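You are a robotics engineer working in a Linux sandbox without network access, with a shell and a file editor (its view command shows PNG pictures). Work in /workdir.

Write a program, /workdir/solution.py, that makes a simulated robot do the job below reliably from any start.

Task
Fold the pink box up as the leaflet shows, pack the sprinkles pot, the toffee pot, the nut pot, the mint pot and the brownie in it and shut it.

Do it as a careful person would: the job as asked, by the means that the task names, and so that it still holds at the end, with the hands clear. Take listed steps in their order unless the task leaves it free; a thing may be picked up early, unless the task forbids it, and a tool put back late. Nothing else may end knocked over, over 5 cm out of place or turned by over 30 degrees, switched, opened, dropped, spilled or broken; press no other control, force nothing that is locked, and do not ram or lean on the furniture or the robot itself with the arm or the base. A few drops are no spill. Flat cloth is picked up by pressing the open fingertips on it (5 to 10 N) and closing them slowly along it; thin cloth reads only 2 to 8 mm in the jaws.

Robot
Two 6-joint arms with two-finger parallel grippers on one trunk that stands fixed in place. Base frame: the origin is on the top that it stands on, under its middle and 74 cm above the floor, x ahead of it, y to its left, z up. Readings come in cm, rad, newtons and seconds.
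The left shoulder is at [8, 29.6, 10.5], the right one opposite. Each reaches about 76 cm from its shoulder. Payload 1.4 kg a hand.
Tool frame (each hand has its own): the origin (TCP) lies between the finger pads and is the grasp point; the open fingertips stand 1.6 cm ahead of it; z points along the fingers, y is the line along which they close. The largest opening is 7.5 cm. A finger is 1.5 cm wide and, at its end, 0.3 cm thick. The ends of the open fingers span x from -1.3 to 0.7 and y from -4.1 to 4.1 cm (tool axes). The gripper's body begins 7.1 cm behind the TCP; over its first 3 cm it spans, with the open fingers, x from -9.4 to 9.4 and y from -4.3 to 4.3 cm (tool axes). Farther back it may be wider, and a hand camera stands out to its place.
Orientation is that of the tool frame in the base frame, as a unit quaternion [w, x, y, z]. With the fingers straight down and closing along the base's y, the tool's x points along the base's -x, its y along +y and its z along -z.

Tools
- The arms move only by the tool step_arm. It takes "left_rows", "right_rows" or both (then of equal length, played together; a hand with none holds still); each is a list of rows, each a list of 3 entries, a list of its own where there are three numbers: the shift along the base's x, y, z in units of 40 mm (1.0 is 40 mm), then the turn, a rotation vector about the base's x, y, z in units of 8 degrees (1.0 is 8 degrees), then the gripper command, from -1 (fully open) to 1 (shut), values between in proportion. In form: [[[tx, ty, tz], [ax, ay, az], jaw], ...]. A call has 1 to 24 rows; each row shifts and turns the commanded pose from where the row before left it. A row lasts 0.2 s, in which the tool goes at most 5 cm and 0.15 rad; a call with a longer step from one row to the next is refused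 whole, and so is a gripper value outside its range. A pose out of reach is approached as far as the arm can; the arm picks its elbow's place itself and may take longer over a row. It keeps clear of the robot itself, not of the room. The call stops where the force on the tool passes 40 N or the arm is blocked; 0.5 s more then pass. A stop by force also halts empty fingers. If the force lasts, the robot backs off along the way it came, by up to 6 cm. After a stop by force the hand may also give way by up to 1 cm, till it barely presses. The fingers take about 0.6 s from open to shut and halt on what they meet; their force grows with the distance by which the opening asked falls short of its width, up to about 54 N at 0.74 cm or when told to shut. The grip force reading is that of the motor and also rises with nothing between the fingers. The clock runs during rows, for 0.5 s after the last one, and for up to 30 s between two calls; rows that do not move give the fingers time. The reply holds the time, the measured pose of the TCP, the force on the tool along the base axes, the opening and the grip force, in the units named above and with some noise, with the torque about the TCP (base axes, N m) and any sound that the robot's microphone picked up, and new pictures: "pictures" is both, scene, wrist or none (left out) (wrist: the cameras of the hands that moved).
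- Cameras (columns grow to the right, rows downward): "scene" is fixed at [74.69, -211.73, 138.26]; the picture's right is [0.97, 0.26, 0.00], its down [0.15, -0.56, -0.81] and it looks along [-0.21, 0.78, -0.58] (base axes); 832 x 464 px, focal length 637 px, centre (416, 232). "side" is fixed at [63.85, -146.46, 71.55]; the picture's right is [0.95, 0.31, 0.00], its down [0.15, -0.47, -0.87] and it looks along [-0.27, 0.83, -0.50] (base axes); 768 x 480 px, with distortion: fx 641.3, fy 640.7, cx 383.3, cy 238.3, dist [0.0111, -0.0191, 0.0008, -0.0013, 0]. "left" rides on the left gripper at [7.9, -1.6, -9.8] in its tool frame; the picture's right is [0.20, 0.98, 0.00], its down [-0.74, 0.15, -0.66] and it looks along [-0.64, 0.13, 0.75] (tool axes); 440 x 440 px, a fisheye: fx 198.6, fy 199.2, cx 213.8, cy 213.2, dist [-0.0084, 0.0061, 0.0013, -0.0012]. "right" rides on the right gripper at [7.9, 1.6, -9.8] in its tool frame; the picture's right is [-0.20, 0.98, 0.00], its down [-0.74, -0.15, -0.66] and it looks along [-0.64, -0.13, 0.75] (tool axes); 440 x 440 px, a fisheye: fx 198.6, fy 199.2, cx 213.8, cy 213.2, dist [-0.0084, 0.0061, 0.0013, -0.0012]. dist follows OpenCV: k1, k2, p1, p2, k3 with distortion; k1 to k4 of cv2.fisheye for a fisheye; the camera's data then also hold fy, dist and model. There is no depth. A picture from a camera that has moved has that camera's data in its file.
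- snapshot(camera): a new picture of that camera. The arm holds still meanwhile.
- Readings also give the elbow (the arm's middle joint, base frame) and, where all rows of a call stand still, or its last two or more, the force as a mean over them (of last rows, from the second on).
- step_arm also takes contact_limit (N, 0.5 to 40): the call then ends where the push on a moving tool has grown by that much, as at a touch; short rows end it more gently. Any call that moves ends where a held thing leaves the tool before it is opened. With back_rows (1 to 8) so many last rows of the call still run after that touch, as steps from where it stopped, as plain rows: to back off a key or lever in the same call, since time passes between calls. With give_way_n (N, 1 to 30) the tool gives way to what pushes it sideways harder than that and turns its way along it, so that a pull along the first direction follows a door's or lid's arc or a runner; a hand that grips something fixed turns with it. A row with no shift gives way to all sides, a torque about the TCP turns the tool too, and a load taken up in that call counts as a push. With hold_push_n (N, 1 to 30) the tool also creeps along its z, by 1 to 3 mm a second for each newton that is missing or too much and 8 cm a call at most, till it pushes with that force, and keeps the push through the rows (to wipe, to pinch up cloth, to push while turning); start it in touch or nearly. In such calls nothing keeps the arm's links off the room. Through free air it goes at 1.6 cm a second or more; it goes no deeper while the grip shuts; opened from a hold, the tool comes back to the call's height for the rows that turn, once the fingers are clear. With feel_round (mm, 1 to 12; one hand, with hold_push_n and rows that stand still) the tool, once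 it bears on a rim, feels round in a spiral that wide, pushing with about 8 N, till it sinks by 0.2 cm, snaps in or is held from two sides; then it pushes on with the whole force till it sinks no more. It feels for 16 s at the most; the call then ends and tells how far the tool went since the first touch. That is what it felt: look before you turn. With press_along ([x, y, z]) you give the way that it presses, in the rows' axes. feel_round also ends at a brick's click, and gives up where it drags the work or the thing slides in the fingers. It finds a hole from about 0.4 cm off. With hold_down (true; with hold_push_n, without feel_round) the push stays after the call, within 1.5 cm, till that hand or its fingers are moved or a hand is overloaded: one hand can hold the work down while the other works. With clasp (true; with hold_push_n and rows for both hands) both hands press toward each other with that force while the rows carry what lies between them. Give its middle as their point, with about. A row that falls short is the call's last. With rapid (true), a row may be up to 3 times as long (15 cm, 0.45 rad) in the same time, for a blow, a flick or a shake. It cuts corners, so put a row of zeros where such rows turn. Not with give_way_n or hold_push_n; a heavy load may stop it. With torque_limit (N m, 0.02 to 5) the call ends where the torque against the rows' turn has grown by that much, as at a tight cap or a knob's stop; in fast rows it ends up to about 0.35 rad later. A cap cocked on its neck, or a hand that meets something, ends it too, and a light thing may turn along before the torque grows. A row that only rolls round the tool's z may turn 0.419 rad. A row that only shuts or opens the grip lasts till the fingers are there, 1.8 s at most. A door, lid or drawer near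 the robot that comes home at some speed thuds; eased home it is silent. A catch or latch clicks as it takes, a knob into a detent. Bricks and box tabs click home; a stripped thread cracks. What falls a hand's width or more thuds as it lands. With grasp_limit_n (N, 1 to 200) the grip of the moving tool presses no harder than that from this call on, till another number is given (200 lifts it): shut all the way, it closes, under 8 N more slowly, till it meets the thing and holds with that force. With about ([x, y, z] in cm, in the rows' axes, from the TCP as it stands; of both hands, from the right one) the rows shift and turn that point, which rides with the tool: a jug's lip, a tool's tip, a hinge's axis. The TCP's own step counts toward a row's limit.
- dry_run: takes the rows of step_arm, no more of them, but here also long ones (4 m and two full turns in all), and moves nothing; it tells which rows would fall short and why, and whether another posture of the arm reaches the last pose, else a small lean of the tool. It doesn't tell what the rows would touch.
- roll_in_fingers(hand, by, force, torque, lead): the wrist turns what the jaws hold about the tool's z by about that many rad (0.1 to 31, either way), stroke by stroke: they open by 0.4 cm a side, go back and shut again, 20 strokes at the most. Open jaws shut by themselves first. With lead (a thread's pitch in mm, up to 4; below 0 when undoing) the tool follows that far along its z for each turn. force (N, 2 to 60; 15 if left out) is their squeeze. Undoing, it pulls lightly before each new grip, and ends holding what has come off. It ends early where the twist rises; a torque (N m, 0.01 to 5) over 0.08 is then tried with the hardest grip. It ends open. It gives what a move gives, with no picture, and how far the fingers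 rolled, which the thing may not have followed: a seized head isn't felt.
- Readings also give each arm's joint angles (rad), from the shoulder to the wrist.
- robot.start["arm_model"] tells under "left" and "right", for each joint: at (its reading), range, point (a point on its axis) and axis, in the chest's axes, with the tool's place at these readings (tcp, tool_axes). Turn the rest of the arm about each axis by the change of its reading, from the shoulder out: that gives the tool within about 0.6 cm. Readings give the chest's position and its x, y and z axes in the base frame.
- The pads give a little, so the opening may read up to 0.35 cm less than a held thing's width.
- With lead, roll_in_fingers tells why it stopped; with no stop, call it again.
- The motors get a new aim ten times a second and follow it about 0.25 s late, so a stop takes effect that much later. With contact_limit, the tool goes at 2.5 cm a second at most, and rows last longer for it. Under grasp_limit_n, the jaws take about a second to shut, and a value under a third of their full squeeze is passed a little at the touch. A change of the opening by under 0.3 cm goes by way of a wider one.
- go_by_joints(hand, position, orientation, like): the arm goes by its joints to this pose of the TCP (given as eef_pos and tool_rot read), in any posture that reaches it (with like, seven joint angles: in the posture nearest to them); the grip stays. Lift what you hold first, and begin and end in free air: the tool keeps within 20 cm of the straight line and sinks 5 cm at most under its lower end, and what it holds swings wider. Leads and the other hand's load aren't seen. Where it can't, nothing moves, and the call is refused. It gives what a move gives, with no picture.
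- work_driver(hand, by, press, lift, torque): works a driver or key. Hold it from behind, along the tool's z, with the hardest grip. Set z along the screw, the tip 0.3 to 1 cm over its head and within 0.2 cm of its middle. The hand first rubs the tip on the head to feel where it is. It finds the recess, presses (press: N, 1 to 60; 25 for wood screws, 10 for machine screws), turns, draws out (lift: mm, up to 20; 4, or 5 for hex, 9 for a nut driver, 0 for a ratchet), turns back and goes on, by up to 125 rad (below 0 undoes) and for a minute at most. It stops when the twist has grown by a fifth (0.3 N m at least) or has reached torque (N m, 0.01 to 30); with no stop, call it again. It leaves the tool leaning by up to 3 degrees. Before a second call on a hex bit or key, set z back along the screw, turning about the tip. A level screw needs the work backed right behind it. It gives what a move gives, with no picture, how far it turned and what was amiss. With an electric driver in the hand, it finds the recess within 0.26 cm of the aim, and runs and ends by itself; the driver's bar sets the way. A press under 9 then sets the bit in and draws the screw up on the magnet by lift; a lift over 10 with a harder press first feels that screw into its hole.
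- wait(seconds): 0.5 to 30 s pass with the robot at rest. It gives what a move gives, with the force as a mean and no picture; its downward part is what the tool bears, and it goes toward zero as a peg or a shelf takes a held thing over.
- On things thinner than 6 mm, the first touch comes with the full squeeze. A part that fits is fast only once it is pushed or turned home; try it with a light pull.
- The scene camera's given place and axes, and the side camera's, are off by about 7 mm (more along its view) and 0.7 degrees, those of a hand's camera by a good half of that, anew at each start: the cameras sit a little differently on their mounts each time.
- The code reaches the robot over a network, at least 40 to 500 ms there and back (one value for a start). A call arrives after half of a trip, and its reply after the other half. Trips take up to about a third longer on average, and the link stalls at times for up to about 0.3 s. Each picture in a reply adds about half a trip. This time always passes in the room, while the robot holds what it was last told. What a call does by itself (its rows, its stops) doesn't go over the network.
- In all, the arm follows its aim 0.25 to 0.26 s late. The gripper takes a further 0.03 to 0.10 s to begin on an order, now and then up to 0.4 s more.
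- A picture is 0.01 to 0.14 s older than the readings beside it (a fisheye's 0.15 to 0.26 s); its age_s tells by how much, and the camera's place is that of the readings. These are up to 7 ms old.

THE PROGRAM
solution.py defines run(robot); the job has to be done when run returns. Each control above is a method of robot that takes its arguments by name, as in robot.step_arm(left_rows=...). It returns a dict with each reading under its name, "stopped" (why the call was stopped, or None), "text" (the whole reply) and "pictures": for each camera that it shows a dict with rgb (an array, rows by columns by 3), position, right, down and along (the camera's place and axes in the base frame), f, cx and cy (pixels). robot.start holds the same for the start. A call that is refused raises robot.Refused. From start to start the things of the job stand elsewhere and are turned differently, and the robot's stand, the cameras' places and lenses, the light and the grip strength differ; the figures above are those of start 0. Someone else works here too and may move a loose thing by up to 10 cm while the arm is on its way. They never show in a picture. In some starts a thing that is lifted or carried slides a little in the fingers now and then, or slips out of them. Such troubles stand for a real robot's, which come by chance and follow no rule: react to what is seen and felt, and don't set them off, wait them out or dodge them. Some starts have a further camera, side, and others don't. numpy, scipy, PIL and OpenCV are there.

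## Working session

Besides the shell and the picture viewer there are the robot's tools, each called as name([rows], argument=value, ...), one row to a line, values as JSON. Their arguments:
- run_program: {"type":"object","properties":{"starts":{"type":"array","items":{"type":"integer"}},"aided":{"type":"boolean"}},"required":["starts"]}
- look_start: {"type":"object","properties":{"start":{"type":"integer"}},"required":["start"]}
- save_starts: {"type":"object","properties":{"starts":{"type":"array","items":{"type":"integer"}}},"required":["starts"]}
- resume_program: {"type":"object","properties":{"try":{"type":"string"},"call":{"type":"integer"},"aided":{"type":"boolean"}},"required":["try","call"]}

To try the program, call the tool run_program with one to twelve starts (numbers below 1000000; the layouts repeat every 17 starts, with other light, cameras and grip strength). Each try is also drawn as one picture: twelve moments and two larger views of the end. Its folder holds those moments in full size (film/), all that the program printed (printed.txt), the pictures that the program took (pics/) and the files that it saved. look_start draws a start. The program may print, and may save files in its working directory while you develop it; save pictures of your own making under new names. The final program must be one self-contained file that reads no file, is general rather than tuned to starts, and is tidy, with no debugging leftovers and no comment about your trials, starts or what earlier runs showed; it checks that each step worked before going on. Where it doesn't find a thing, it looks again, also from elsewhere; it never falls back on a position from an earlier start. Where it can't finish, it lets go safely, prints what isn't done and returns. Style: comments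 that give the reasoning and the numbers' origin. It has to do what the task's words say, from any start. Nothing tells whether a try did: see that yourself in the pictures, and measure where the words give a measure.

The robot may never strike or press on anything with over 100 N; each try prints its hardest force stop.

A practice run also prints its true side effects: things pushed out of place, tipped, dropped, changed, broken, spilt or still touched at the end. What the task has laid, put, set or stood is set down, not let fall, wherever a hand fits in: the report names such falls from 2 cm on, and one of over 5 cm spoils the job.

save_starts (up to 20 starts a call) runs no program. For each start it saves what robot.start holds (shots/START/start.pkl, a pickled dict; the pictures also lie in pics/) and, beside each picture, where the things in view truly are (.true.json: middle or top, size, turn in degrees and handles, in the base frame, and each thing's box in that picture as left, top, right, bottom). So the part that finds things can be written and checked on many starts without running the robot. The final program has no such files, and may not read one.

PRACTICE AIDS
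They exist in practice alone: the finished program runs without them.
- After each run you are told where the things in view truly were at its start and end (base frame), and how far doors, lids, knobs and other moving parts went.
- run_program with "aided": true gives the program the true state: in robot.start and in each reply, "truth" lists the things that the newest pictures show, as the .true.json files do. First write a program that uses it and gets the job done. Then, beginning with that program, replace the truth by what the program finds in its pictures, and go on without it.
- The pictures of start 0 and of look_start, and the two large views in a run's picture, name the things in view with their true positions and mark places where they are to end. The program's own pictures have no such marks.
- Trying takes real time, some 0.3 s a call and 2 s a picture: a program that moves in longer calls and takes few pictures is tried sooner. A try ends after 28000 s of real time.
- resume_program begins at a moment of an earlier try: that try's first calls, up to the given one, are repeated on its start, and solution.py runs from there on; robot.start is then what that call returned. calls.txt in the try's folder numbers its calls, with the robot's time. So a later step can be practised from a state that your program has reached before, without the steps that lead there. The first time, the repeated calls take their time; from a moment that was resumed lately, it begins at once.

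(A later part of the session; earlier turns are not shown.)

```bash
cd /workdir; cat src/30_fold.py
```

```text
# ---------------------------------------------------------------- looking at the box
def place(s, n, yaw):
    return table(s, n), rot(Z, yaw)


def between(a, b, n=6):
    turn = wrap(bearing(b[1][:, 0]) - bearing(a[1][:, 0]))
    return [(a[0] + (b[0] - a[0]) * t, rot(Z, turn * t) @ a[1]) for t in np.arange(1, n + 1) / n]


def stands(h, box, cm=2.5):
    """Whether the box is at this place, give or take so much at its middle and at the lid's end."""
    return all(np.linalg.norm(h.at(0, y, 0) - box[0] - y * box[1][:, 1]) < cm for y in (0, 22))


def upright(p, tilt=0.0, roll=0.0):
    """Fingers down and tilted outward, camera toward the shoulder."""
    return rot(np.cross(outward(p), Z), tilt) @ frame(-Z, -outward(p)) @ rot(Z, roll)


def glance(h, x, y, z, roll=0.0, over=8.0):
    """A picture with the fingers over this point of the box."""
    p = h.at(x, y, z); h.travel(*hover(p, upright(p, 0 if roll else 12, roll), 0), 7.5, over=over, grasp_limit_n=200)
    return h.view()


def agreement(fits):
    """How much of the model's edges does show, over the least that a true fit gives (so 1 and more is good)."""
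    fits = [f for f in fits if f]
    if not fits: return 0
    hit, plain = (np.concatenate([f[key] for f in fits]) for key in ('hit', 'plain'))
    # A true fit finds 70 % of the outline against the table and 45 % of the rest, a false one 15 %.
    each = [f['hit'].mean() / 0.22 for f in fits if len(f['hit']) > 80]
    return min(each + [(hit * (1 + plain)).sum() / max(40, np.where(plain, 1.2, 0.28).sum())])


def locate(h, views, moved, **unsure):
    """Fit the box to these views. If it is not where it was left, search the pink in them and in the scene camera's. Returns whether it was there."""
    h.expect(**{name: guesses[0] for name, guesses in unsure.items()}); x, P = h.x.copy(), h.P.copy()
    if agreement(h.study(views, moved, **unsure)) > 1: return True
    h.x, h.P = x.copy(), P.copy(); tried = []
    scene = View(h.picture(h.robot.snapshot(camera='scene')['pictures']['scene']))
    for box in pink_places(views[-1:] + [scene], h.angles, h.box(), 21, 100):
        h.x, h.P = x.copy(), P.copy(); h.put(box); good = agreement(h.study(views[-1:], (1.5, 4), **unsure))
        tried.append((good, h.box()) if good > 0.9 else (0, box))
    h.x, h.P = x, P; h.put(max(tried, key=lambda t: t[0])[1]); h.loosen(1.0, 3); print('   SEARCHED', [t[0] for t in tried])
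    return False


def look(h, y, z=11.0, moved=(1.0, 2.0), **unsure):
    """Look at the box from its left and from its right: one view alone leaves a wall's angle open."""
    h.expect(**{name: guesses[0] for name, guesses in unsure.items()})
    for again in range(3):
        first = math.copysign(70, joints(*h.pose())[0][5])
        views = [glance(h, 0, y, z + 2 * again, roll) for roll in (first, -first)]
        if locate(h, views, moved, **unsure): return views
    raise GiveUp('the box is not to be seen')


def room(h, poses, enough=0.3):
    """How far these poses keep the joints from their stops (rad), and the hand from the table, the leaflet and the other arm (10 cm count as 1)."""
    least = min(enough, *[min(margin(p, R), (p[2] + (BODY @ R[2]).min() - 0.7) / 5, (h.off_leaflet(p + HULL @ R.T).min() - 1) / 10) for p, R, *_ in poses])
    return least if least < 0 else min(least, *[(h.off_other(p, R) - 1.5) / 10 for p, R, *_ in poses[::max(1, len(poses) // 5)]])


def best(h, plans, avoid=None):
    """Of several lists of poses, the index of the one that leaves the most room, also to these points; of equal ones, the first."""
    def spared(plan): return 1 if avoid is None else min(off_hand(avoid, p, R).min() for p, R, *_ in plan) / 8
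    rooms = [min(room(h, plan), spared(plan)) - 0.05 * i / len(plans) for i, plan in enumerate(plans)]; print('plan', where(), int(np.argmax(rooms)), round(max(rooms), 2))
    return int(np.argmax(rooms))


# ---------------------------------------------------------------- side walls
REACH = 1.7
WALLS = place(48, -8, 66)


def pinch_ear(h, side):
    """One finger holds the side wall down, the other takes the ear's end and tilts it up."""
    name = 'earF' + 'LR'[side > 0]; angle = h.angles[name]; top = 44 - angle
    o, u = h.at(side * 10.8, -8.8, 0), h.dir(-Y); axis = np.cross(u, Z)
    def pose(cam, pitch, at, z, lean, gap, press=0.0):
        R = rot(axis, lean) @ rot(-u * np.sign(cam @ axis), pitch) @ frame(-Z, cam)
        tip = o + at * u + Z * (z + 0.45 * abs(R[2, 0]) + max(0, 0.3 * math.sin(math.radians(lean))))
        return loaded(tip + gap / 2 * rot(axis, lean) @ u - REACH * R[:, 2], R, -press * Z, tip)
    ways = [(h.dir(c * X), pitch) for pitch in (0, 8, -8, 16, -16) for c in (-side, side)]
    way = ways[best(h, [[pose(*w, -1, 4, -3, 7.4), pose(*w, -1, 0, top, 6)] for w in ways])]
    p, R = pose(*way, -1, 1.3 + 5 * math.sin(math.radians(angle)), -3, 7.45)
    h.travel(p + 1.5 * Z, R, 7.45, over=7); h.settle(p, R)
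    h.go(*pose(*way, -1, 0, -3, 7.45), speed=0.5, trimmed=True)
    h.go(*pose(*way, -1.2, 0, -3, 1 + 5.92 * math.cos(math.radians(angle))), 0, rest=2, grasp_limit_n=11, trimmed=True)
    gap = min(h.opening, 7)
    h.move([(*pose(*way, -1 + 0.6 * t, 0.35, top * t, gap - 0.8 * t, 12), 0) for t in (0.2, 0.4, 0.6, 0.8, 1)], turn=8, trimmed=True)
    p, R = h.pose(); h.go(p - 0.5 * R[:, 2] + 0.3 * Z, R, 7.5, grasp_limit_n=200)
    h.go(p - 3 * R[:, 2] + 3 * Z)


def lift_side(h, side, to):
    """Clamp the raised ear across its two edges: it is a lever for the side wall, and a handle for the blank."""
    wall, ear = 'side' + 'LR'[side > 0], 'earF' + 'LR'[side > 0]
    p = (side * 11.33, -8.8 - 3.5 * math.cos(math.radians(h.angles[ear])), 2.2)
    grips = [rot(-X, pitch) @ frame(-Z, Y) for pitch in (8, 14, 2, 20)]
    R = grips[best(h, [[h.on(wall, p, R), h.on(wall, p, R, to, **{wall: 62})] for R in grips])]
    q, Q = h.on(wall, p, R)
    h.travel(q + 3 * Z, Q, 6.5, over=7); h.settle(q + 0.4 * Z, Q, within=0.2)
    h.go(q, Q, trimmed=True); h.go(None, None, 0, rest=2, grasp_limit_n=40, trimmed=True)
    if not stands(h, to, 0.1):
        h.move([(*h.on(wall, p, R, b), 0) for b in between(h.box(), to)], speed=1.5, turn=4, trimmed=True); h.put(to)
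    h.move([(*h.on(wall, p, R, **{wall: a}), 0) for a in (10, 20, 30, 40, 50, 62, 50, 40, 30)], turn=6, trimmed=True)
    h.go(None, None, 6.5, grasp_limit_n=200, trimmed=True)
    q, Q = h.pose(); h.go(q - 5 * Q[:, 2])


WIDTH = {'side': 5.15, 'wing': 4.35, 'flap': 4.2}


def astride(name, along, pitch, cam, wall, hand, gap, depth=2.1):
    """A pose on the flat parent panel: the jaws lie astride this panel's free edge, turned about its crease by `hand`,
    and the outer pad's tip touches the panel, which is turned by `wall`, so deep below that edge."""
    at, axis = axis_of(name); out = np.cross(Z, axis)
    R = rot(axis, hand) @ frame(rot(Z, pitch) @ -out, cam * axis)
    tip = at + along * axis + rot(axis, wall) @ ((WIDTH[name[:4]] - depth) * out - CARD / 2 * Z)
    return tip + rot(axis, hand) @ Z * gap / 2 - REACH * R[:, 2], R


# The hand's lean and gap while the outer finger goes over the crease to the one that presses on the card.
FLATTEN = ((10, 6.8), (20, 6.1), (30, 5.4), (32, 4.7), (32, 4.0), (32, 3.2), (29, 2.4), (21, 1.9), (10, 1.5))


def flatten(h, name, spots, steps=len(FLATTEN)):
    """Fold an upright panel flat on its parent: one finger holds that down, just beyond the panel's sweep."""
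    at, axis = axis_of(name); out = np.cross(Z, axis); width = WIDTH[name[:4]]; c, B = h.box()
    anchor = min(width + 0.8, 7.0 - width * math.cos(math.radians(h.angles[name])))
    def pose(along, pitch, cam, lean, gap, z=0.0, press=0.0):
        R = rot(axis, lean) @ rot(out, pitch) @ frame(-Z, cam * axis)
        tip = at + along * axis - anchor * out + Z * (CARD / 2 + z + 0.45 * abs(R[2, 0]) + 0.3 * math.sin(math.radians(lean)))
        p = tip + gap / 2 * rot(axis, lean) @ out - REACH * R[:, 2]
        return (*loaded(c + B @ p, B @ R, -press * B @ (Z + 0.1 * out), c + B @ tip), gap)
    grips = [(np.array([*spot, 0]) @ axis, pitch, cam) for spot in spots for pitch in (0, 10, -10, 20, -20) for cam in (1, -1)]
    grip = grips[best(h, [[pose(*g, 0, 7.5, 6)] + [pose(*g, *w) for w in FLATTEN] for g in grips])]
    h.travel(*pose(*grip, 0, 7.5, 9), grasp_limit_n=25); h.settle(*pose(*grip, 0, 7.5, 0.8), within=0.2, speed=2)
    h.go(*pose(*grip, 0, 7.5, 0, 16), rest=1, trimmed=True)
    for w in FLATTEN[:steps]:
        h.go(*pose(*grip, *w, 0, 20), turn=8, trimmed=True)
    PEEK(h)
    h.move([pose(*grip, *w, 0, 16) for w in FLATTEN[steps - 2::-1]] + [pose(*grip, 0, 7.5, 0, 8), pose(*grip, 0, 7.5, 9)], turn=8, trimmed=True)


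def fold_side(h, side):
    """Clamp the half-raised side wall and fold it flat on the base, since it springs back by about 75 degrees."""
    wall = 'side' + 'LR'[side > 0]
    up = [(a, a, CARD) for a in np.linspace(45, 153, 11)]
    def pose(grip, *where, **more): return h.on('base', *astride(wall, *grip, *where, **more))
    grips = [(side * 3.2, side * pitch, -side) for pitch in (15, 22, 30, 38)]
    grip = grips[best(h, [[pose(g, *w) for w in up] for g in grips])]
    # The lower finger goes in just under the wall's edge.
    q, Q = pose(grip, 45, 45, CARD); normal = h.dir(-side, 0, 1) / math.sqrt(2); gap = 4.0
    edge = h.on(wall, (side * 13.8, 0, 0), Q)[0]
    start = q + normal * ((edge - q) @ normal - 0.5 + gap / 2) + 0.4 * Q[:, 2]
    h.travel(start - 4 * Q[:, 2], Q, gap, over=7); h.settle(start - 3 * Q[:, 2], Q, within=0.2)
    h.go(start, Q, speed=1.5, trimmed=True)
    h.move([(start + (q - start) / 2, Q, 2.0), (q, Q, 0)], speed=0.5, rest=2, grasp_limit_n=40, trimmed=True)
    h.move([(*pose(grip, *w), 0) for w in up + up[-2:3:-1]], turn=6, trimmed=True)
    h.go(None, None, 3, grasp_limit_n=200, trimmed=True)
    q, Q = h.pose(); h.go(q - 5 * Q[:, 2])


def tipped(box, hinge, degrees):
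    """The box's pose when it is turned about the crease at this y, which stays on the table."""
    c, B = box; at = c + B @ [0, hinge, 0]; H = rot(B[:, 0], degrees)
    return at + H @ (c - at), H @ B


def carry(h, *stations, spots=(0, -5, 5), depth=2.6):
    """Hold the box by a side wall and take it through these poses, each a list of small steps."""
    plans = []
    for side in (-1, 1):
        wall = 'side' + 'LR'[side > 0]
        for y in spots:
            for pitch in (10, 25, 18, -5, -20):
                for cam in (Y, -Y):
                    p, R = (side * (13.8 + REACH - depth), y, CARD / 2), frame(rot(Z, side * pitch) @ (-side * X), cam)
                    plans.append([h.on(wall, p, R, b) for b in [h.box()] + sum(stations, [])])
    (q, Q), *way = plans[best(h, plans)]
    h.travel(q - (depth + 1) * Q[:, 2], Q, 3.5, grasp_limit_n=200); h.go(q, Q, speed=1.5)
    h.go(None, None, 0, rest=2, grasp_limit_n=200)
    for steps in stations:
        h.move([(*w, 0) for w in way[:len(steps)]], speed=1.5, turn=4, rest=1); way = way[len(steps):]
    h.put(stations[-1][-1])
    h.go(None, None, 3)
    q, Q = h.pose(); h.go(q - (depth + 2.4) * Q[:, 2])


# ---------------------------------------------------------------- the second hand
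def call_helper(g, h, x, y):
    """Bring the other hand over this point of the box, and let it see the box for itself."""
    h.draw_in(-50); g.hear(h); g.draw_in(bearing(g.at(-x, y, 0) - SHOULDER))
    views = [g.view()]
    for back, z in ((8, 14), (2, 10.5)):
        p = g.at(-x, y, z); p -= back * outward(p)
        g.travel(*hover(p, upright(p, 20), 0), over=7); views.append(g.view())
    g.learn_mount(views); x, P = g.x.copy(), g.P.copy()
    if agreement(g.study(views, (0, 0))) < 0.8:
        g.x, g.P = x, P
        raise Stopped('the other hand does not find the box')


def hold_down(g, h, x, y, force=14, tilt=36, roll=0):
    """The other hand presses on this point of the card, so that the box stays where it is."""
    call_helper(g, h, x, y)
    tip = g.at(-x, y, CARD)
    R = upright(tip, tilt, roll); p = tip - min(FINGERS[:4] @ R.T, key=lambda q: q[2])
    g.move([(p + 6.5 * Z, R, 0), (p + 2.5 * Z, R, 0)], speed=2, grasp_limit_n=200); g.note_lag()
    g.go(p, R, speed=0.7, trimmed=True); g.go(*loaded(p, R, -force * Z, tip), speed=0.7, turn=2, rest=2, trimmed=True)


def let_go(g):
    p, R = g.pose(); g.go(p + 0.5 * Z, R, speed=1.0, turn=3); g.go(p + 7 * Z, R); g.draw_in()


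# ---------------------------------------------------------------- ears
EARS = place(54, -1, 45)
# The edges of the shut fingers in tool axes, from the tip 5 cm up, as the hand's camera shows them.
FINGERS = np.array([(x, side * (0.3 + 0.2 * d), 1.6 - d) for d in np.arange(0, 5.1, 0.25)
                    for x in (-0.7 - 0.65 * d, 0.7 + 0.08 * d) for side in (-1, 1)])


def touch(point, push, R, depth):
    """The TCP's place when the shut fingers, reaching so far below this point of an upright card's
    top edge, touch it from behind; and the slope of the side that touches."""
    rim = (FINGERS - TIP * Z) @ R.T
    near = (rim[rim[:, 2] < depth] @ push).max()
    return point - depth * Z - near * push - TIP * R[:, 2], (near - (rim[:4] @ push).max()) / depth


def fold_ear(h, side, end, peak):
    """Push the ear round with the shut fingers, far past square."""
    ear = 'ear' + 'FB'[end > 0] + 'LR'[side > 0]; start = h.angles[ear]
    def path(tilt, roll, swing):
        way, slopes = [], []
        for a in (start - 16, *np.linspace(start, peak, 12)):
            point, A = h.on(ear, (side * 13.5, end * 13.1, 0), np.eye(3), **{ear: a})
            R = upright(point, tilt, roll + side * end * swing * (a - peak / 2))
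            p, slope = touch(point, unit(A[:, 2] * [1, 1, 0]), R, 2.4)
            way.append((p, R)); slopes.append(slope)
        return room(h, [(way[0][0] + 3.5 * Z, way[0][1])] + way, 0.2) - 0.2 * np.mean(slopes[4:]) - 0.0005 * abs(tilt), way
    _, way = max((path(tilt, roll, swing) for tilt in (-10, 0, 10, 20, 30) for roll in (-80, -40, 0, 40, 80) for swing in (-0.4, 0, 0.4)), key=lambda w: w[0])
    p, R = way[0]
    h.travel(p + 3.5 * Z, R, 0, grasp_limit_n=200)
    h.move([(*q, 0) for q in way], speed=1.5, rest=1); h.trim(*way[-1], speed=1); PEEK(h)
    h.move([(*q, 0) for q in way[-2:5:-1]] + [(*hover(*way[6], 7), 0)], speed=2)


# ---------------------------------------------------------------- the front wall
FRONT = place(33, 0, 43)


def across(h, y, z, gap, lean, push=(0.0, 0.0), pitch=22):
    """Jaws along the box, with the tip of the leading pad at this place and pushing so hard (y, z)."""
    R = h.box()[1] @ rot(X, lean) @ rot(-Y, pitch) @ frame(-Z, -X); tip = h.at(0.3, y, z + 0.17)
    ahead = h.dir(rot(X, lean) @ Y)
    return (*loaded(tip - gap / 2 * ahead - REACH * R[:, 2], R, h.dir(0, *push), tip), gap)


def on_front(panel, y, z, front, top=0.0, inner=0.0):
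    """Where this point of the flat blank's middle line gets to, and the normal of the panel's outside."""
    Rs, ts = placements(dict(front=front, top=top, inner=inner)); k = NAMES.index(panel)
    return Rs[k] @ [0, y, z] + ts[k], -Rs[k][:, 2]


def square_side(h, side, y=-6.0):
    """Push a side wall upright and let it come back slowly: the crease's friction then keeps it as steep as it can rest."""
    wall = 'side' + 'LR'[side > 0]
    def path(tilt, roll):
        way, slopes = [], []
        for a in np.linspace(52, 104, 7):
            point, _ = h.on(wall, (side * 13.8, y, 0), np.eye(3), **{wall: a}); R = upright(point, tilt, roll)
            p, slope = touch(point, h.dir(-side * X), R, 1.4)
            way.append((p, R, 0)); slopes.append(slope)
        return room(h, [(way[0][0] + 3.5 * Z, way[0][1])] + way, 0.2) - 0.2 * np.mean(slopes) - 0.0005 * abs(tilt), way
    _, way = max((path(tilt, roll) for tilt in (-30, -20, -10, 0, 10, 20) for roll in range(-100, 101, 20)), key=lambda w: w[0])
    p, R, _ = way[0]
    h.travel(p + 3.5 * Z, R, 0, grasp_limit_n=200)
    h.move(way, speed=1.5, rest=1)
    h.move(way[-2:1:-1], speed=0.2); PEEK(h)
    h.withdraw(0, 5)


class SideHold:
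    """The other hand holds its near side wall and presses it on the table; its readings tell if the box slides."""
    def __init__(s, g, y=3.5):
        s.g, s.y, s.p = g, y, (-(13.8 + REACH - 2.8), y, CARD / 2)
        grips = [frame(rot(Z, -pitch) @ X, cam) for pitch in (20, 25, 30, 35) for cam in (Y, -Y)]
        s.R = grips[best(g, [[g.on('sideL', s.p, R), g.on('sideL', s.p, R, sideL=90)] for R in grips])]
        q, Q = g.on('sideL', s.p, s.R)
        g.travel(q - 4 * Q[:, 2], Q, 4.0, grasp_limit_n=200); g.go(q, Q, speed=1.5); g.note_lag()
        g.go(q, Q, 0, rest=2, trimmed=True); s.stand(g.angles['sideL'])

    def stand(s, degrees, force=24):
        g = s.g; way = [g.on('sideL', s.p, s.R, sideL=a) for a in np.linspace(g.angles['sideL'], degrees, 4)[1:]]
        g.move([(*loaded(*w, -force * Z, g.at(-8.65, s.y, 0)), 0) for w in way], speed=1.0, turn=4, rest=1, trimmed=True)
        g.expect(2, sideL=degrees)

    def crease(s, h):
        """The point of the wall's crease under the jaws, and the crease's bearing, as the first hand sees them."""
        s.g.read(h.reply); p, R = s.g.pose(); R = R @ s.R.T
        return MIRROR @ (p + R @ [-8.65 - s.p[0], 0, 0]), bearing(MIRROR @ R[:, 1])

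    def tie(s, h): s.tied = h.box(), s.crease(h)

    def follow(s, h):
        ((c, B), (p0, a0)), (p, a) = s.tied, s.crease(h); H = rot(Z, a - a0)
        h.put((p + H @ (c - p0), H @ B)); print('      follow', B.T @ (h.box()[0] - c), round(a - a0, 1))


def roll_front(h, hold):
    """Push the front wall up against the side that the other hand holds, press the inner wall over the ears, and squeeze the two together."""
    gap = 4.1
    def under(front, lean, gap, more=0.0):
        edge, _ = on_front('inner', -19.8, 0, front); ahead, down = rot(X, lean) @ Y, rot(X, lean) @ -Z
        depth = min(1.5, (edge[2] - 0.55 - gap * ahead[2]) / -down[2])
        tip = edge + depth * down - (0.3 + 0.2 * depth) * ahead + more * Y
        return across(h, tip[1], tip[2], gap, lean)
    def on_inner(bend):
        top = min(0.85 * bend, 85)
        return on_front('inner', np.interp(bend, (40, 90, 180), (-18.3, -18.7, -18.4)), 0, 90.5, top, bend - top)[0]
    def over(ahead, down):
        lean = max(3, 18 - ahead / 5)
        return across(h, on_inner(ahead)[1] - 0.3 * np.clip((100 - ahead) / 20, 0, 1), on_inner(down)[2], gap if ahead < 60 else 5.2, lean)
    def bent():
        p, R = h.pose(); c, B = h.box(); tip = B.T @ (p + REACH * R[:, 2] - c) + (h.opening / 2 + 0.3) * Y
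        return math.degrees(math.atan2(tip[1] + 9.15, tip[2] - 5.5))
    def step(pose): h.track([pose], most=36); hold.follow(h)
    def bend_to(goal):
        for _ in range(14):
            bend = max(0, bent()); print('      bend', round(bend)); PEEK(h)
            if bend > goal: return
            step(over(bend + 18, bend + np.interp(bend, (30, 80), (4, 14))))
        raise Stopped('the inner wall does not go over')
    hold.tie(h); start = h.angles['front']; p, R, _ = under(start, 24, 0, -1.5)
    h.travel(p + 0.3 * Z, R, 0, over=9)
    for front, lean, opening in ((start, 24, 0), (start / 2 + 23, 23, 0), (46, 22, 0), (58, 20, gap), (72, 20, gap)): step(under(front, lean, opening))
    PEEK(h); hold.stand(95); h.read(hold.g.reply); hold.follow(h); PEEK(h)
    step(under(82, 20, gap)); step(over(0, 0)); bend_to(84)
    # The fold has pushed the free side's ear into the tray, where it would wedge the wall. Rocking lets it slide back.
    for _ in range(3):
        bias = h.bias; h.press([over(72, 72)], speed=0.6); h.bias = bias; h.press([over(96, 96)], speed=0.6)
    bend_to(97)
    g = hold.g; p, R = g.pose(); g.go(p, R, speed=1, turn=3); g.go(None, None, 2.5); PEEK(h)
    for bend in (112, 126, 140):
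        tip = on_inner(bend); h.track([across(h, tip[1], tip[2], tip[1] + 9.45, 0)], most=38, grasp_limit_n=40); PEEK(h)
    for _ in range(3):
        for z in (2.0, 1.5): h.track([across(h, -6.7, z, 2.7, 0)], most=38, grasp_limit_n=200)
        # The tabs ride over the base to their slots and lift the fold as they do, so the hand must not bear down.
        p, R = h.pose(); h.go(p, R, rest=1); h.press([(None, None, 0)], rest=4); PEEK(h)
        if h.opening < 1.25: break
    else: raise Stopped('the tabs do not reach their slots')
    # The jaws have drawn the wall's middle, at y = -8.81, between them.
    p, R = h.pose(); c, B = h.box(); h.put((c + B[:, 1] * ((p - c) @ B[:, 1] + 8.81), B))
    h.go(None, None, 4); h.withdraw(0, 6); PEEK(h)


def seat_tabs(h):
    """Press on the fold's inner crease till both tabs are heard to click into their slots."""
    for y, force in ((-8.5, 24), (-8.3, 28), (-8.7, 28), (-8.1, 30), (-8.5, 32), (-8.9, 30)):
        if h.clicks + h.other.clicks >= 2: break
        h.settle(*across(h, y, 6.2, 0, 0), within=0.1, speed=1.5); h.go(*across(h, y, 5.3, 0, 0), speed=0.5, trimmed=True)
        h.press([across(h, y, 5.45, 0, 0, (0, -force))], speed=0.5, turn=2, rest=2); PEEK(h)
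        h.go(*across(h, y, 5.6, 0, 0), speed=0.5, turn=2, trimmed=True); h.withdraw(0, 2)
    return h.clicks + h.other.clicks >= 2
```

```bash
cd /workdir; cat src/25_find.py src/26_start.py src/27_things.py src/35_pick.py
```

```text
# ---------------------------------------------------------------- finding the blank
def pink_mask(view):
    """+1 on the card, -1 elsewhere, 0 where the hand hides the view. log(R B / G^2) is 0.35 on the card and -0.1 on wood, whatever the light."""
    return (np.where(view.rose > 0.12, 1, -1) * view.open).astype(np.float32)


def ground(centre, half, step, z=0.0):
    """A square grid of points at this height."""
    a = np.arange(-half, half + 1e-6, step)
    return np.stack(np.broadcast_arrays(centre[0] + a[:, None], centre[1] + a[None], z), -1)


def pink_middle(view):
    """The middle of the largest pink patch round the robot; the leaflet's drawings are far smaller than the blank."""
    P = ground((10, 0), 70, 1.0)
    n, _, stats, middles = cv2.connectedComponentsWithStats((sample(pink_mask(view), view.project(P)) > 0).astype(np.uint8))
    if n < 2 or stats[1:, 4].max() < 200: return None
    col, row = middles[1 + np.argmax(stats[1:, 4])]
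    return P[round(row), round(col)]


def pink_places(views, angles, box, cm, degrees):
    """The places round this one where the card's faces cover the most pink, the best first."""
    xy = ground((0, 8), 28, 2.0)[..., :2].reshape(-1, 2); k = panel_at(xy); xy, k = xy[k >= 0], k[k >= 0]
    Rs, ts = placements(angles); faces = np.einsum('nij,nj->ni', Rs[k][:, :, :2], xy) + ts[k]
    middle = faces.mean(0) * [1, 1, 0]; shifts = ground(box[0] + box[1] @ middle, cm, 1.5).reshape(-1, 3)
    masks, found = [pink_mask(v) for v in views], []
    for turn in np.arange(-degrees, degrees, 5.0):
        B = rot(Z, turn) @ box[1]; P = shifts[:, None] + (faces - middle) @ B.T
        score = sum((sample(m, v.project(P)) * ((P - v.p) @ v.R[:, 2] > 0)).sum(1) for v, m in zip(views, masks))
        found.append((score.max(), turn, (shifts[score.argmax()] - B @ middle, B)))
    found.sort(key=lambda f: -f[0]); kept = []
    for f in found:
        if all(abs(wrap(f[1] - other[1])) > 12 for other in kept): kept.append(f)
    return [f[2] for f in kept[:3]]


def overhead(h, radius, toward, z, tilt=0.0, lean=0.0, roll=0.0):
    """A picture with the TCP so far from the shoulder at this bearing."""
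    out = heading(toward); p = SHOULDER * [1, 1, 0] + radius * out + z * Z
    h.travel(*hover(p, rot(out, lean) @ upright(p, tilt, roll), 4.5), 7.5, over=4.5, grasp_limit_n=200)
    return h.view()


# Radius, bearing from the blank's front, height, tilt, lean and roll: each joint stands differently in some of them.
ROUND = ((26, 0, 14, 8, 0, 0), (29, 0, 18, 25, 0, 0), (34, 0, 8, 20, 0, 0), (27, 15, 7, 10, -25, 0), (29, 0, 8, 5, 0, 70),
         (28, -20, 7, 25, 25, 0), (29, 0, 7, 10, 0, -60), (21, 0, 6, -10, 0, 0))

def find_blank(robot):
    """Find the blank in the scene camera's picture, then in the hand's; it is also the pattern that the arm is calibrated on."""
    scene = robot.start['pictures']['scene']; middle = pink_middle(View(scene))
    h = Hand(robot, 'right' if middle[1] < 0 else 'left'); far = View(h.picture(scene))
    h.other = Hand(robot, 'left' if h.name == 'right' else 'right'); h.other.other = h
    h.put(pink_places([far], {}, (h.M @ middle - 8 * Y, np.eye(3)), 12, 180)[0])
    toward = float(np.clip(bearing(h.at(0, -6, 0) - SHOULDER), -45, 15))
    views = [overhead(h, r, toward + b, *rest) for r, b, *rest in ROUND[:2]]
    h.learn_mount(views)
    for v in views: h.place(v)
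    h.put(pink_places(views + [far], {}, h.box(), 9, 180)[0]); h.study(views, (1, 0))
    for r, b, *rest in ROUND[2:]:
        views.append(overhead(h, r, toward + b, *rest)); locate(h, views[-1:], (0, 0))
    h.learn_mount(views)
    # On the scale from blue to yellow the card is as grey as paper, so it tells the picture's colour cast.
    h.grey = np.median(np.concatenate([v.yellow[pink_mask(v) > 0] for v in views]))
    return h

# ---------------------------------------------------------------- finding the things to pack
HEIGHT, SIZE = {'pot': 2.7, 'brownie': 2.4}, {'pot': 4.6, 'brownie': 5.0}


class Thing:
    def __init__(s, kind, p, turn=0.0, score=0.0):
        s.kind, s.p, s.turn, s.score = kind, p * [1, 1, 0], turn, score

    def __repr__(s): return f'{s.kind}({.707*(s.p[0]-s.p[1]):.1f},{.707*(s.p[0]+s.p[1]):.1f},{s.turn:.0f}|{s.score:.2f})'


def outline(kind):
    """Points on the rim of a thing's white part, with their normals: a pot's round lid, or the 4.7 x 1.7 cm band on the brownie."""
    if kind == 'pot':
        normals = np.array([heading(a) for a in range(0, 360, 20)])
        return 2.3 * normals, normals
    rim = [((u, 0.85 * k, 0), k * Y) for u in (-1.8, -0.6, 0.6, 1.8) for k in (-1, 1)]
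    rim += [((2.35 * k, v, 0), k * X) for v in (-0.3, 0.3) for k in (-1, 1)]
    return np.array([r[0] for r in rim]), np.array([r[1] for r in rim])


def likeness(h, views, kind, centre, half, step, turns, blur):
    """For each turn, and each place of a grid: how much of that rim is whiter within than without (1: all of it)."""
    pad = int(4.5 / step); P = ground(centre, half + pad * step, step, HEIGHT[kind]); n = len(P) - 2 * pad
    total, weight = np.zeros((2, len(turns), n, n), np.float32); rim, normals = outline(kind)
    def shifted(points): return [np.s_[i:i + n, j:j + n] for i, j, _ in pad + np.round(points / step).astype(int)]
    def square(cm): return np.ones((int(cm / 2 / step) * 2 + 1,) * 2)
    for v in views:
        uv, d = v.project(P), P - v.p
        # A view counts by its pixels per cm, and no more from 5 on.
        sharp = np.clip(v.f[0] * -d[..., 2] / np.sum(d * d, -1) / 5, 0, 1) ** 2
        seen = (sample(v.open, uv) * sharp * (d @ v.R[:, 2] > 0)).astype(np.float32)
        r, g, b = np.moveaxis(np.log(sample(cv2.GaussianBlur(v.rgb.astype(np.float32), (0, 0), 0.6), uv) + 8), 2, 0)
        # Wood is poor in blue, and the card's pink is taken off. Closing over 0.7 cm wipes out the print.
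        pink = np.maximum(r + b - 2 * g - 0.12, 0)
        white, red = [cv2.morphologyEx(a, cv2.MORPH_CLOSE, square(0.7)) for a in (b - 2 * pink, r)]
        # Unlike the leaflet's drawings, a thing has mostly wood or card round it, and the brownie has dark sides.
        wood = ((r + g - 2 * b > h.grey + 0.15) | (pink > 0.05)).astype(np.float32)
        likely = np.minimum(1, sum(wood[a] for a in shifted(4.3 * outline('pot')[1])) / 9)
        if kind == 'brownie': likely *= np.clip(red - cv2.erode(np.where(seen > 0, red, 9), square(7)), 0, 1)[pad:-pad, pad:-pad]
        for k, turn in enumerate(turns):
            for pair in zip(rim - blur * normals, rim + blur * normals):
                a, b = shifted(pair @ rot(Z, turn).T); w = np.minimum(seen[a], seen[b])
                total[k] += w * likely * np.tanh((white[a] - white[b]) / 0.2); weight[k] += w
    P = P[pad:-pad, pad:-pad]
    off_the_feet = np.min([np.hypot(P[..., 0] - x, P[..., 1] - y) for x, y in ((0, 0), (6, 30), (6, -30))], 0) > 9
    return total / (weight + 0.04 * len(rim)) * off_the_feet * (h.off_leaflet(P * [1, 1, 0]) > 1.5), P


def spot(h, views, centre, half, most, least=0.72):
    """The things within so many cm of a place, the likeliest first; most: how many of each kind there may be."""
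    turns = {'pot': np.array([0]), 'brownie': np.arange(0, 180, 15)}; most = dict(most); found = []
    maps = {kind: likeness(h, views, kind, centre, half, 0.3, turns[kind], 0.5) for kind in most}
    while any(most.values()):
        kind = max((k for k in most if most[k]), key=lambda k: maps[k][0].max()); score, P = maps[kind]
        if score.max() < least: break
        k, i, j = np.unravel_index(score.argmax(), score.shape)
        near = turns[kind][k] + np.arange(-12, 13, 4 if kind == 'brownie' else 30)
        fine, Q = likeness(h, views, kind, P[i, j], 0.7, 0.07, near, 0.25); w = np.maximum(fine - fine.max() + 0.03, 0)
        found.append(Thing(kind, np.einsum('kij,ijc->c', w, Q) / w.sum(), w.sum((1, 2)) @ near / w.sum(), score.max())); most[kind] -= 1
        for other, _ in maps.values(): other[:, np.linalg.norm(P - P[i, j], axis=-1) < 4] = 0
    return found


def find_leaflet(h, views):
    """Lay the leaflet's foot and the lower part of its ends where paper borders on wood. It is 42 cm wide."""
    def on_board(along, up): return along, 0.5 * up, up
    us, ends = np.linspace(-20, 20, 15), [(k, z) for k in (-1, 1) for z in (1, 2, 3, 4, 5)]
    within = [on_board(u, z) for u in us for z in (0.5, 1.2)] + [on_board(20.2 * k, z) for k, z in ends]
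    without = [(u, -d, 0) for u in us for d in (0.5, 1.5)] + [on_board(21.6 * k, z) for k, z in ends]
    paper = [(np.where((v.yellow < h.grey + 0.18) & (v.rose < 0.12), 1, -1) * v.open).astype(np.float32) for v in views]
    foot, axes, _ = h.leaflet; sign = np.repeat([1, -1], len(within)); found = []
    feet = foot + np.array([(a, b, 0) for a in np.arange(-14, 14, 0.7) for b in np.arange(-2, 14, 0.7)]) @ axes.T
    for turn in range(-12, 13, 2):
        P = feet[:, None] + np.array(within + without) @ (rot(Z, turn) @ axes).T
        score = sum((sample(m, v.project(P)) * ((P - v.p) @ v.R[:, 2] > 0)) @ sign for v, m in zip(views, paper))
        found.append((score.max(), feet[score.argmax()], rot(Z, turn) @ axes))
    score, foot, axes = max(found, key=lambda f: f[0]); print('   leaflet', round(score), foot @ table(1, 0), foot @ table(0, 1), bearing(axes[:, 0]))
    if score > len(within): h.leaflet = foot, axes, 21.3


def bare(h, views, p, things):
    """Whether some view shows wood all over the room that a thing and the open jaws take here."""
    P = ground(p, 4.5, 0.5).reshape(-1, 3); P = P[np.linalg.norm(P - p, axis=1) < 4.6]; wood = np.zeros(len(P), bool)
    for v in views:
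        uv = v.project(P); seen = (sample(v.open, uv) > 0.99) & ((P - v.p) @ v.R[:, 2] > 0)
        wood |= seen & ((sample(v.yellow, uv) > h.grey + 0.18) | (sample(v.rose, uv) > 0.15))
    for t in things: wood |= np.linalg.norm(P - t.p, axis=1) < 6
    return wood.all()

# ---------------------------------------------------------------- moving the things
KIT = {'pot': 4, 'brownie': 1}
# Radius, bearing, height and tilt of the views that cover the table.
SURVEY = ((42, -40, 14, 28), (44, -20, 14, 30), (36, -2, 14, 26), (27, 30, 14, 20), (31, 70, 14, 24))
# The box sweeps neither of these two patches, right and left of the leaflet.
PARKING = [table(*q) for q in ((66.5, 16), (71.5, 11.7), (73, 18), (78.5, 7.5), (78.5, 14), (82, 2), (9, 20), (15.5, 19), (2.5, 19))]
SQUEEZE = {'pot': 12, 'brownie': 8}


def aside(p):
    s, n = p @ table(1, 0), p @ table(0, 1)
    return np.linalg.norm((p - SHOULDER)[:2]) < 62.5 and (s < 17 and n > 17.5 or s > 65.5 and n > 11 or s > 77.5 and n > 1.2)


def survey(h, views=()):
    """All five things, and the views that show them. If one is missing, the hand looks from other places too."""
    views = list(views)
    for aside_by, higher in ((0, 0), (-11, 3), (9, 6)):
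        views += [overhead(h, r, b + aside_by, z + higher, tilt) for r, b, z, tilt in SURVEY]
        if h.leaflet[2] > 25: find_leaflet(h, views)
        things = spot(h, views, (35, -30), 56, KIT); print('   survey', things)
        if len(things) == 5: return things, views
    raise GiveUp('not all five things are to be seen')


def jaws(camera, pitch):
    """Fingers down and the camera toward this bearing; then the tips swung away from it."""
    return rot(np.cross(Z, heading(camera)), pitch) @ frame(-Z, heading(camera))


def holding(h, thing, R):
    """The TCP's place when the pads, 1.1 cm from their tips, lie just under the thing's top."""
    return thing.p + Z * (floor_at(h, thing.p) + HEIGHT[thing.kind] - 0.65) - 0.5 * R[:, 2]


def off_thing(P, thing):
    """How far points are from a thing, beside it or over it."""
    d = (P - thing.p) @ rot(Z, thing.turn)
    beside = np.hypot(d[:, 0], d[:, 1]) if thing.kind == 'pot' else np.abs(d[:, :2]).max(1)
    return np.maximum(beside - SIZE[thing.kind] / 2, d[:, 2] - HEIGHT[thing.kind] - CARD)


def best_jaws(h, thing, pitch, gap, obstacles):
    """The way to stand the jaws round a thing that leaves the most room (1: enough), and that room."""
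    home = bearing(SHOULDER - thing.p)
    rolls = range(-100, 101, 10) if thing.kind == 'pot' else wrap(thing.turn - home, 90) + np.array([-90, 0, 90])
    points = np.vstack([FINGERS + np.sign(FINGERS * Y) * gap / 2, BODY])
    def room(roll):
        R = jaws(home + roll, pitch); p = holding(h, thing, R); P = p + points @ R.T
        free = min([h.off_leaflet(P).min() / 3, h.off_other(p, R) / 4, (p + BODY @ R.T)[:, 2].min()] + [off(P).min() for off in obstacles])
        # With the elbow nearly straight, the wrist's friction swings the tips by a centimetre.
        stretched = max(0, FOREARM_BEND + 0.65 - joints(p + 2 * Z, R)[0][2])
        free = min(free, h.off_leaflet(p + SKIN @ R.T).min() / 1.5)
        return min(1, free / 0.8, margin(p, R) / 0.1, margin(p + 2.5 * Z, R) / 0.1) - stretched - 0.001 * abs(roll) - 0.004 * abs(pitch - 15), R
    return max(map(room, rolls), key=lambda r: r[0])


def refind(h, thing, things):
    """Look at a thing from close by; someone may have moved it, or its neighbours. Returns whether it is in the picture."""
    found = spot(h, [h.view()], thing.p, 13, KIT); left = list(things); print('   refind', thing, found)
    # A doubtful find may confirm a thing where it was, but not move it.
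    def apart(pair): return (np.linalg.norm(pair[0].p - pair[1].p) + 99 * (pair[0].kind != pair[1].kind)) * (1 if pair[1].score > 0.85 else 6)
    while found and left:
        old, new = min(((a, b) for a in left for b in found), key=apart)
        if apart((old, new)) > 16: break
        old.__dict__.update(new.__dict__); left.remove(old); found.remove(new)
    return thing not in left


def floor_at(h, p):
    c, B = h.box(); return CARD if np.abs(B.T @ (p - c)).max() < 9 else 0.0


def move_thing(h, thing, things, choose, over=5.5):
    """Pick a thing up and set it down at the place (and turn, or None) that choose gives."""
    obstacles = [lambda P, o=o: off_thing(P, o) for o in things if o is not thing] + [h.off_card()]
    def plan():
        goal, turn = choose(); there = Thing('pot' if turn is None else thing.kind, goal, turn or 0.0)
        ways = [(best_jaws(h, thing, pitch, wide, obstacles), best_jaws(h, there, pitch, SIZE[thing.kind] + 1, obstacles))
                for pitch in range(0, 55, 5)]
        (a, R), (b, Q) = max(ways, key=lambda w: min(w[0][0], w[1][0]) + 0.1 * (w[0][0] + w[1][0])); print('   room', round(a, 2), round(b, 2))
        return R, Q, goal
    for _ in range(4):
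        wide, was = SIZE[thing.kind] + (1.7 if floor_at(h, thing.p) else 2.2), thing.p
        R = plan()[0]; h.travel(*hover(holding(h, thing, R), R, 7.2 if floor_at(h, was) else 4.4), 7.5, over=over, grasp_limit_n=200)
        if not refind(h, thing, things): raise Stopped(f'a {thing.kind} is not where it was')
        if np.linalg.norm(thing.p - was) < 1.5: break
    R, Q, goal = plan(); p = holding(h, thing, R)
    if floor_at(h, thing.p): h.go(*hover(p, R, 6.5), wide)
    h.descend(p, R, (2.2, 0.9, 0), wide)
    h.go(None, None, 0, rest=2, grasp_limit_n=SQUEEZE[thing.kind], trimmed=True)
    if abs(h.opening - SIZE[thing.kind]) > 0.9: raise Stopped(f'the jaws have missed a {thing.kind}')
    high = (h.pose()[0] - p)[2]
    # Where something has got under it, it goes back to where it stood.
    for place, Q in ((goal, Q), (thing.p, R)):
        thing.p, thing.turn, R = place, thing.turn + bearing(Q[:, 0]) - bearing(R[:, 0]), Q; p = holding(h, thing, Q) + high * Z
        h.travel(*hover(p, Q, over), over=over, clear=5); h.descend(p, Q, (over - 2.2, 2.2, 0.9, 0))
        if h.pose()[0][2] < p[2] + 1.2: break
    held = abs(h.opening - SIZE[thing.kind]) < 0.9
    h.go(None, None, SIZE[thing.kind] + 1, rest=1, grasp_limit_n=200, trimmed=True); h.go(*hover(p, Q, over - 1.5), speed=2, trimmed=True)
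    if thing.p is not goal or not held: raise Stopped(f'a {thing.kind} has not got to its place')


def park(h):
    """Clear the table where the box is going to be worked."""
    things, views = survey(h)
    spots = [p for p in PARKING if h.off_leaflet(p) > 5.5 and bare(h, views, p, things)]; print('   spots', [(round(p @ table(1, 0)), round(p @ table(0, 1))) for p in spots])
    def nearest_spot():
        free = [p for p in spots if all(np.linalg.norm(p - o.p) > 6.2 for o in things if o is not thing)]
        if not free: raise GiveUp('there is no room to set the things aside')
        return min(free, key=lambda p: np.linalg.norm(p - thing.p)), None
    for _ in range(10):
        todo = sorted((t for t in things if not aside(t.p)), key=lambda t: np.linalg.norm(t.p - SHOULDER))
        if not todo: return things
        thing = todo[0]
        if not attempt(h, move_thing, thing, things, nearest_spot): things, _ = survey(h)
    raise GiveUp('the things cannot be set aside')
```

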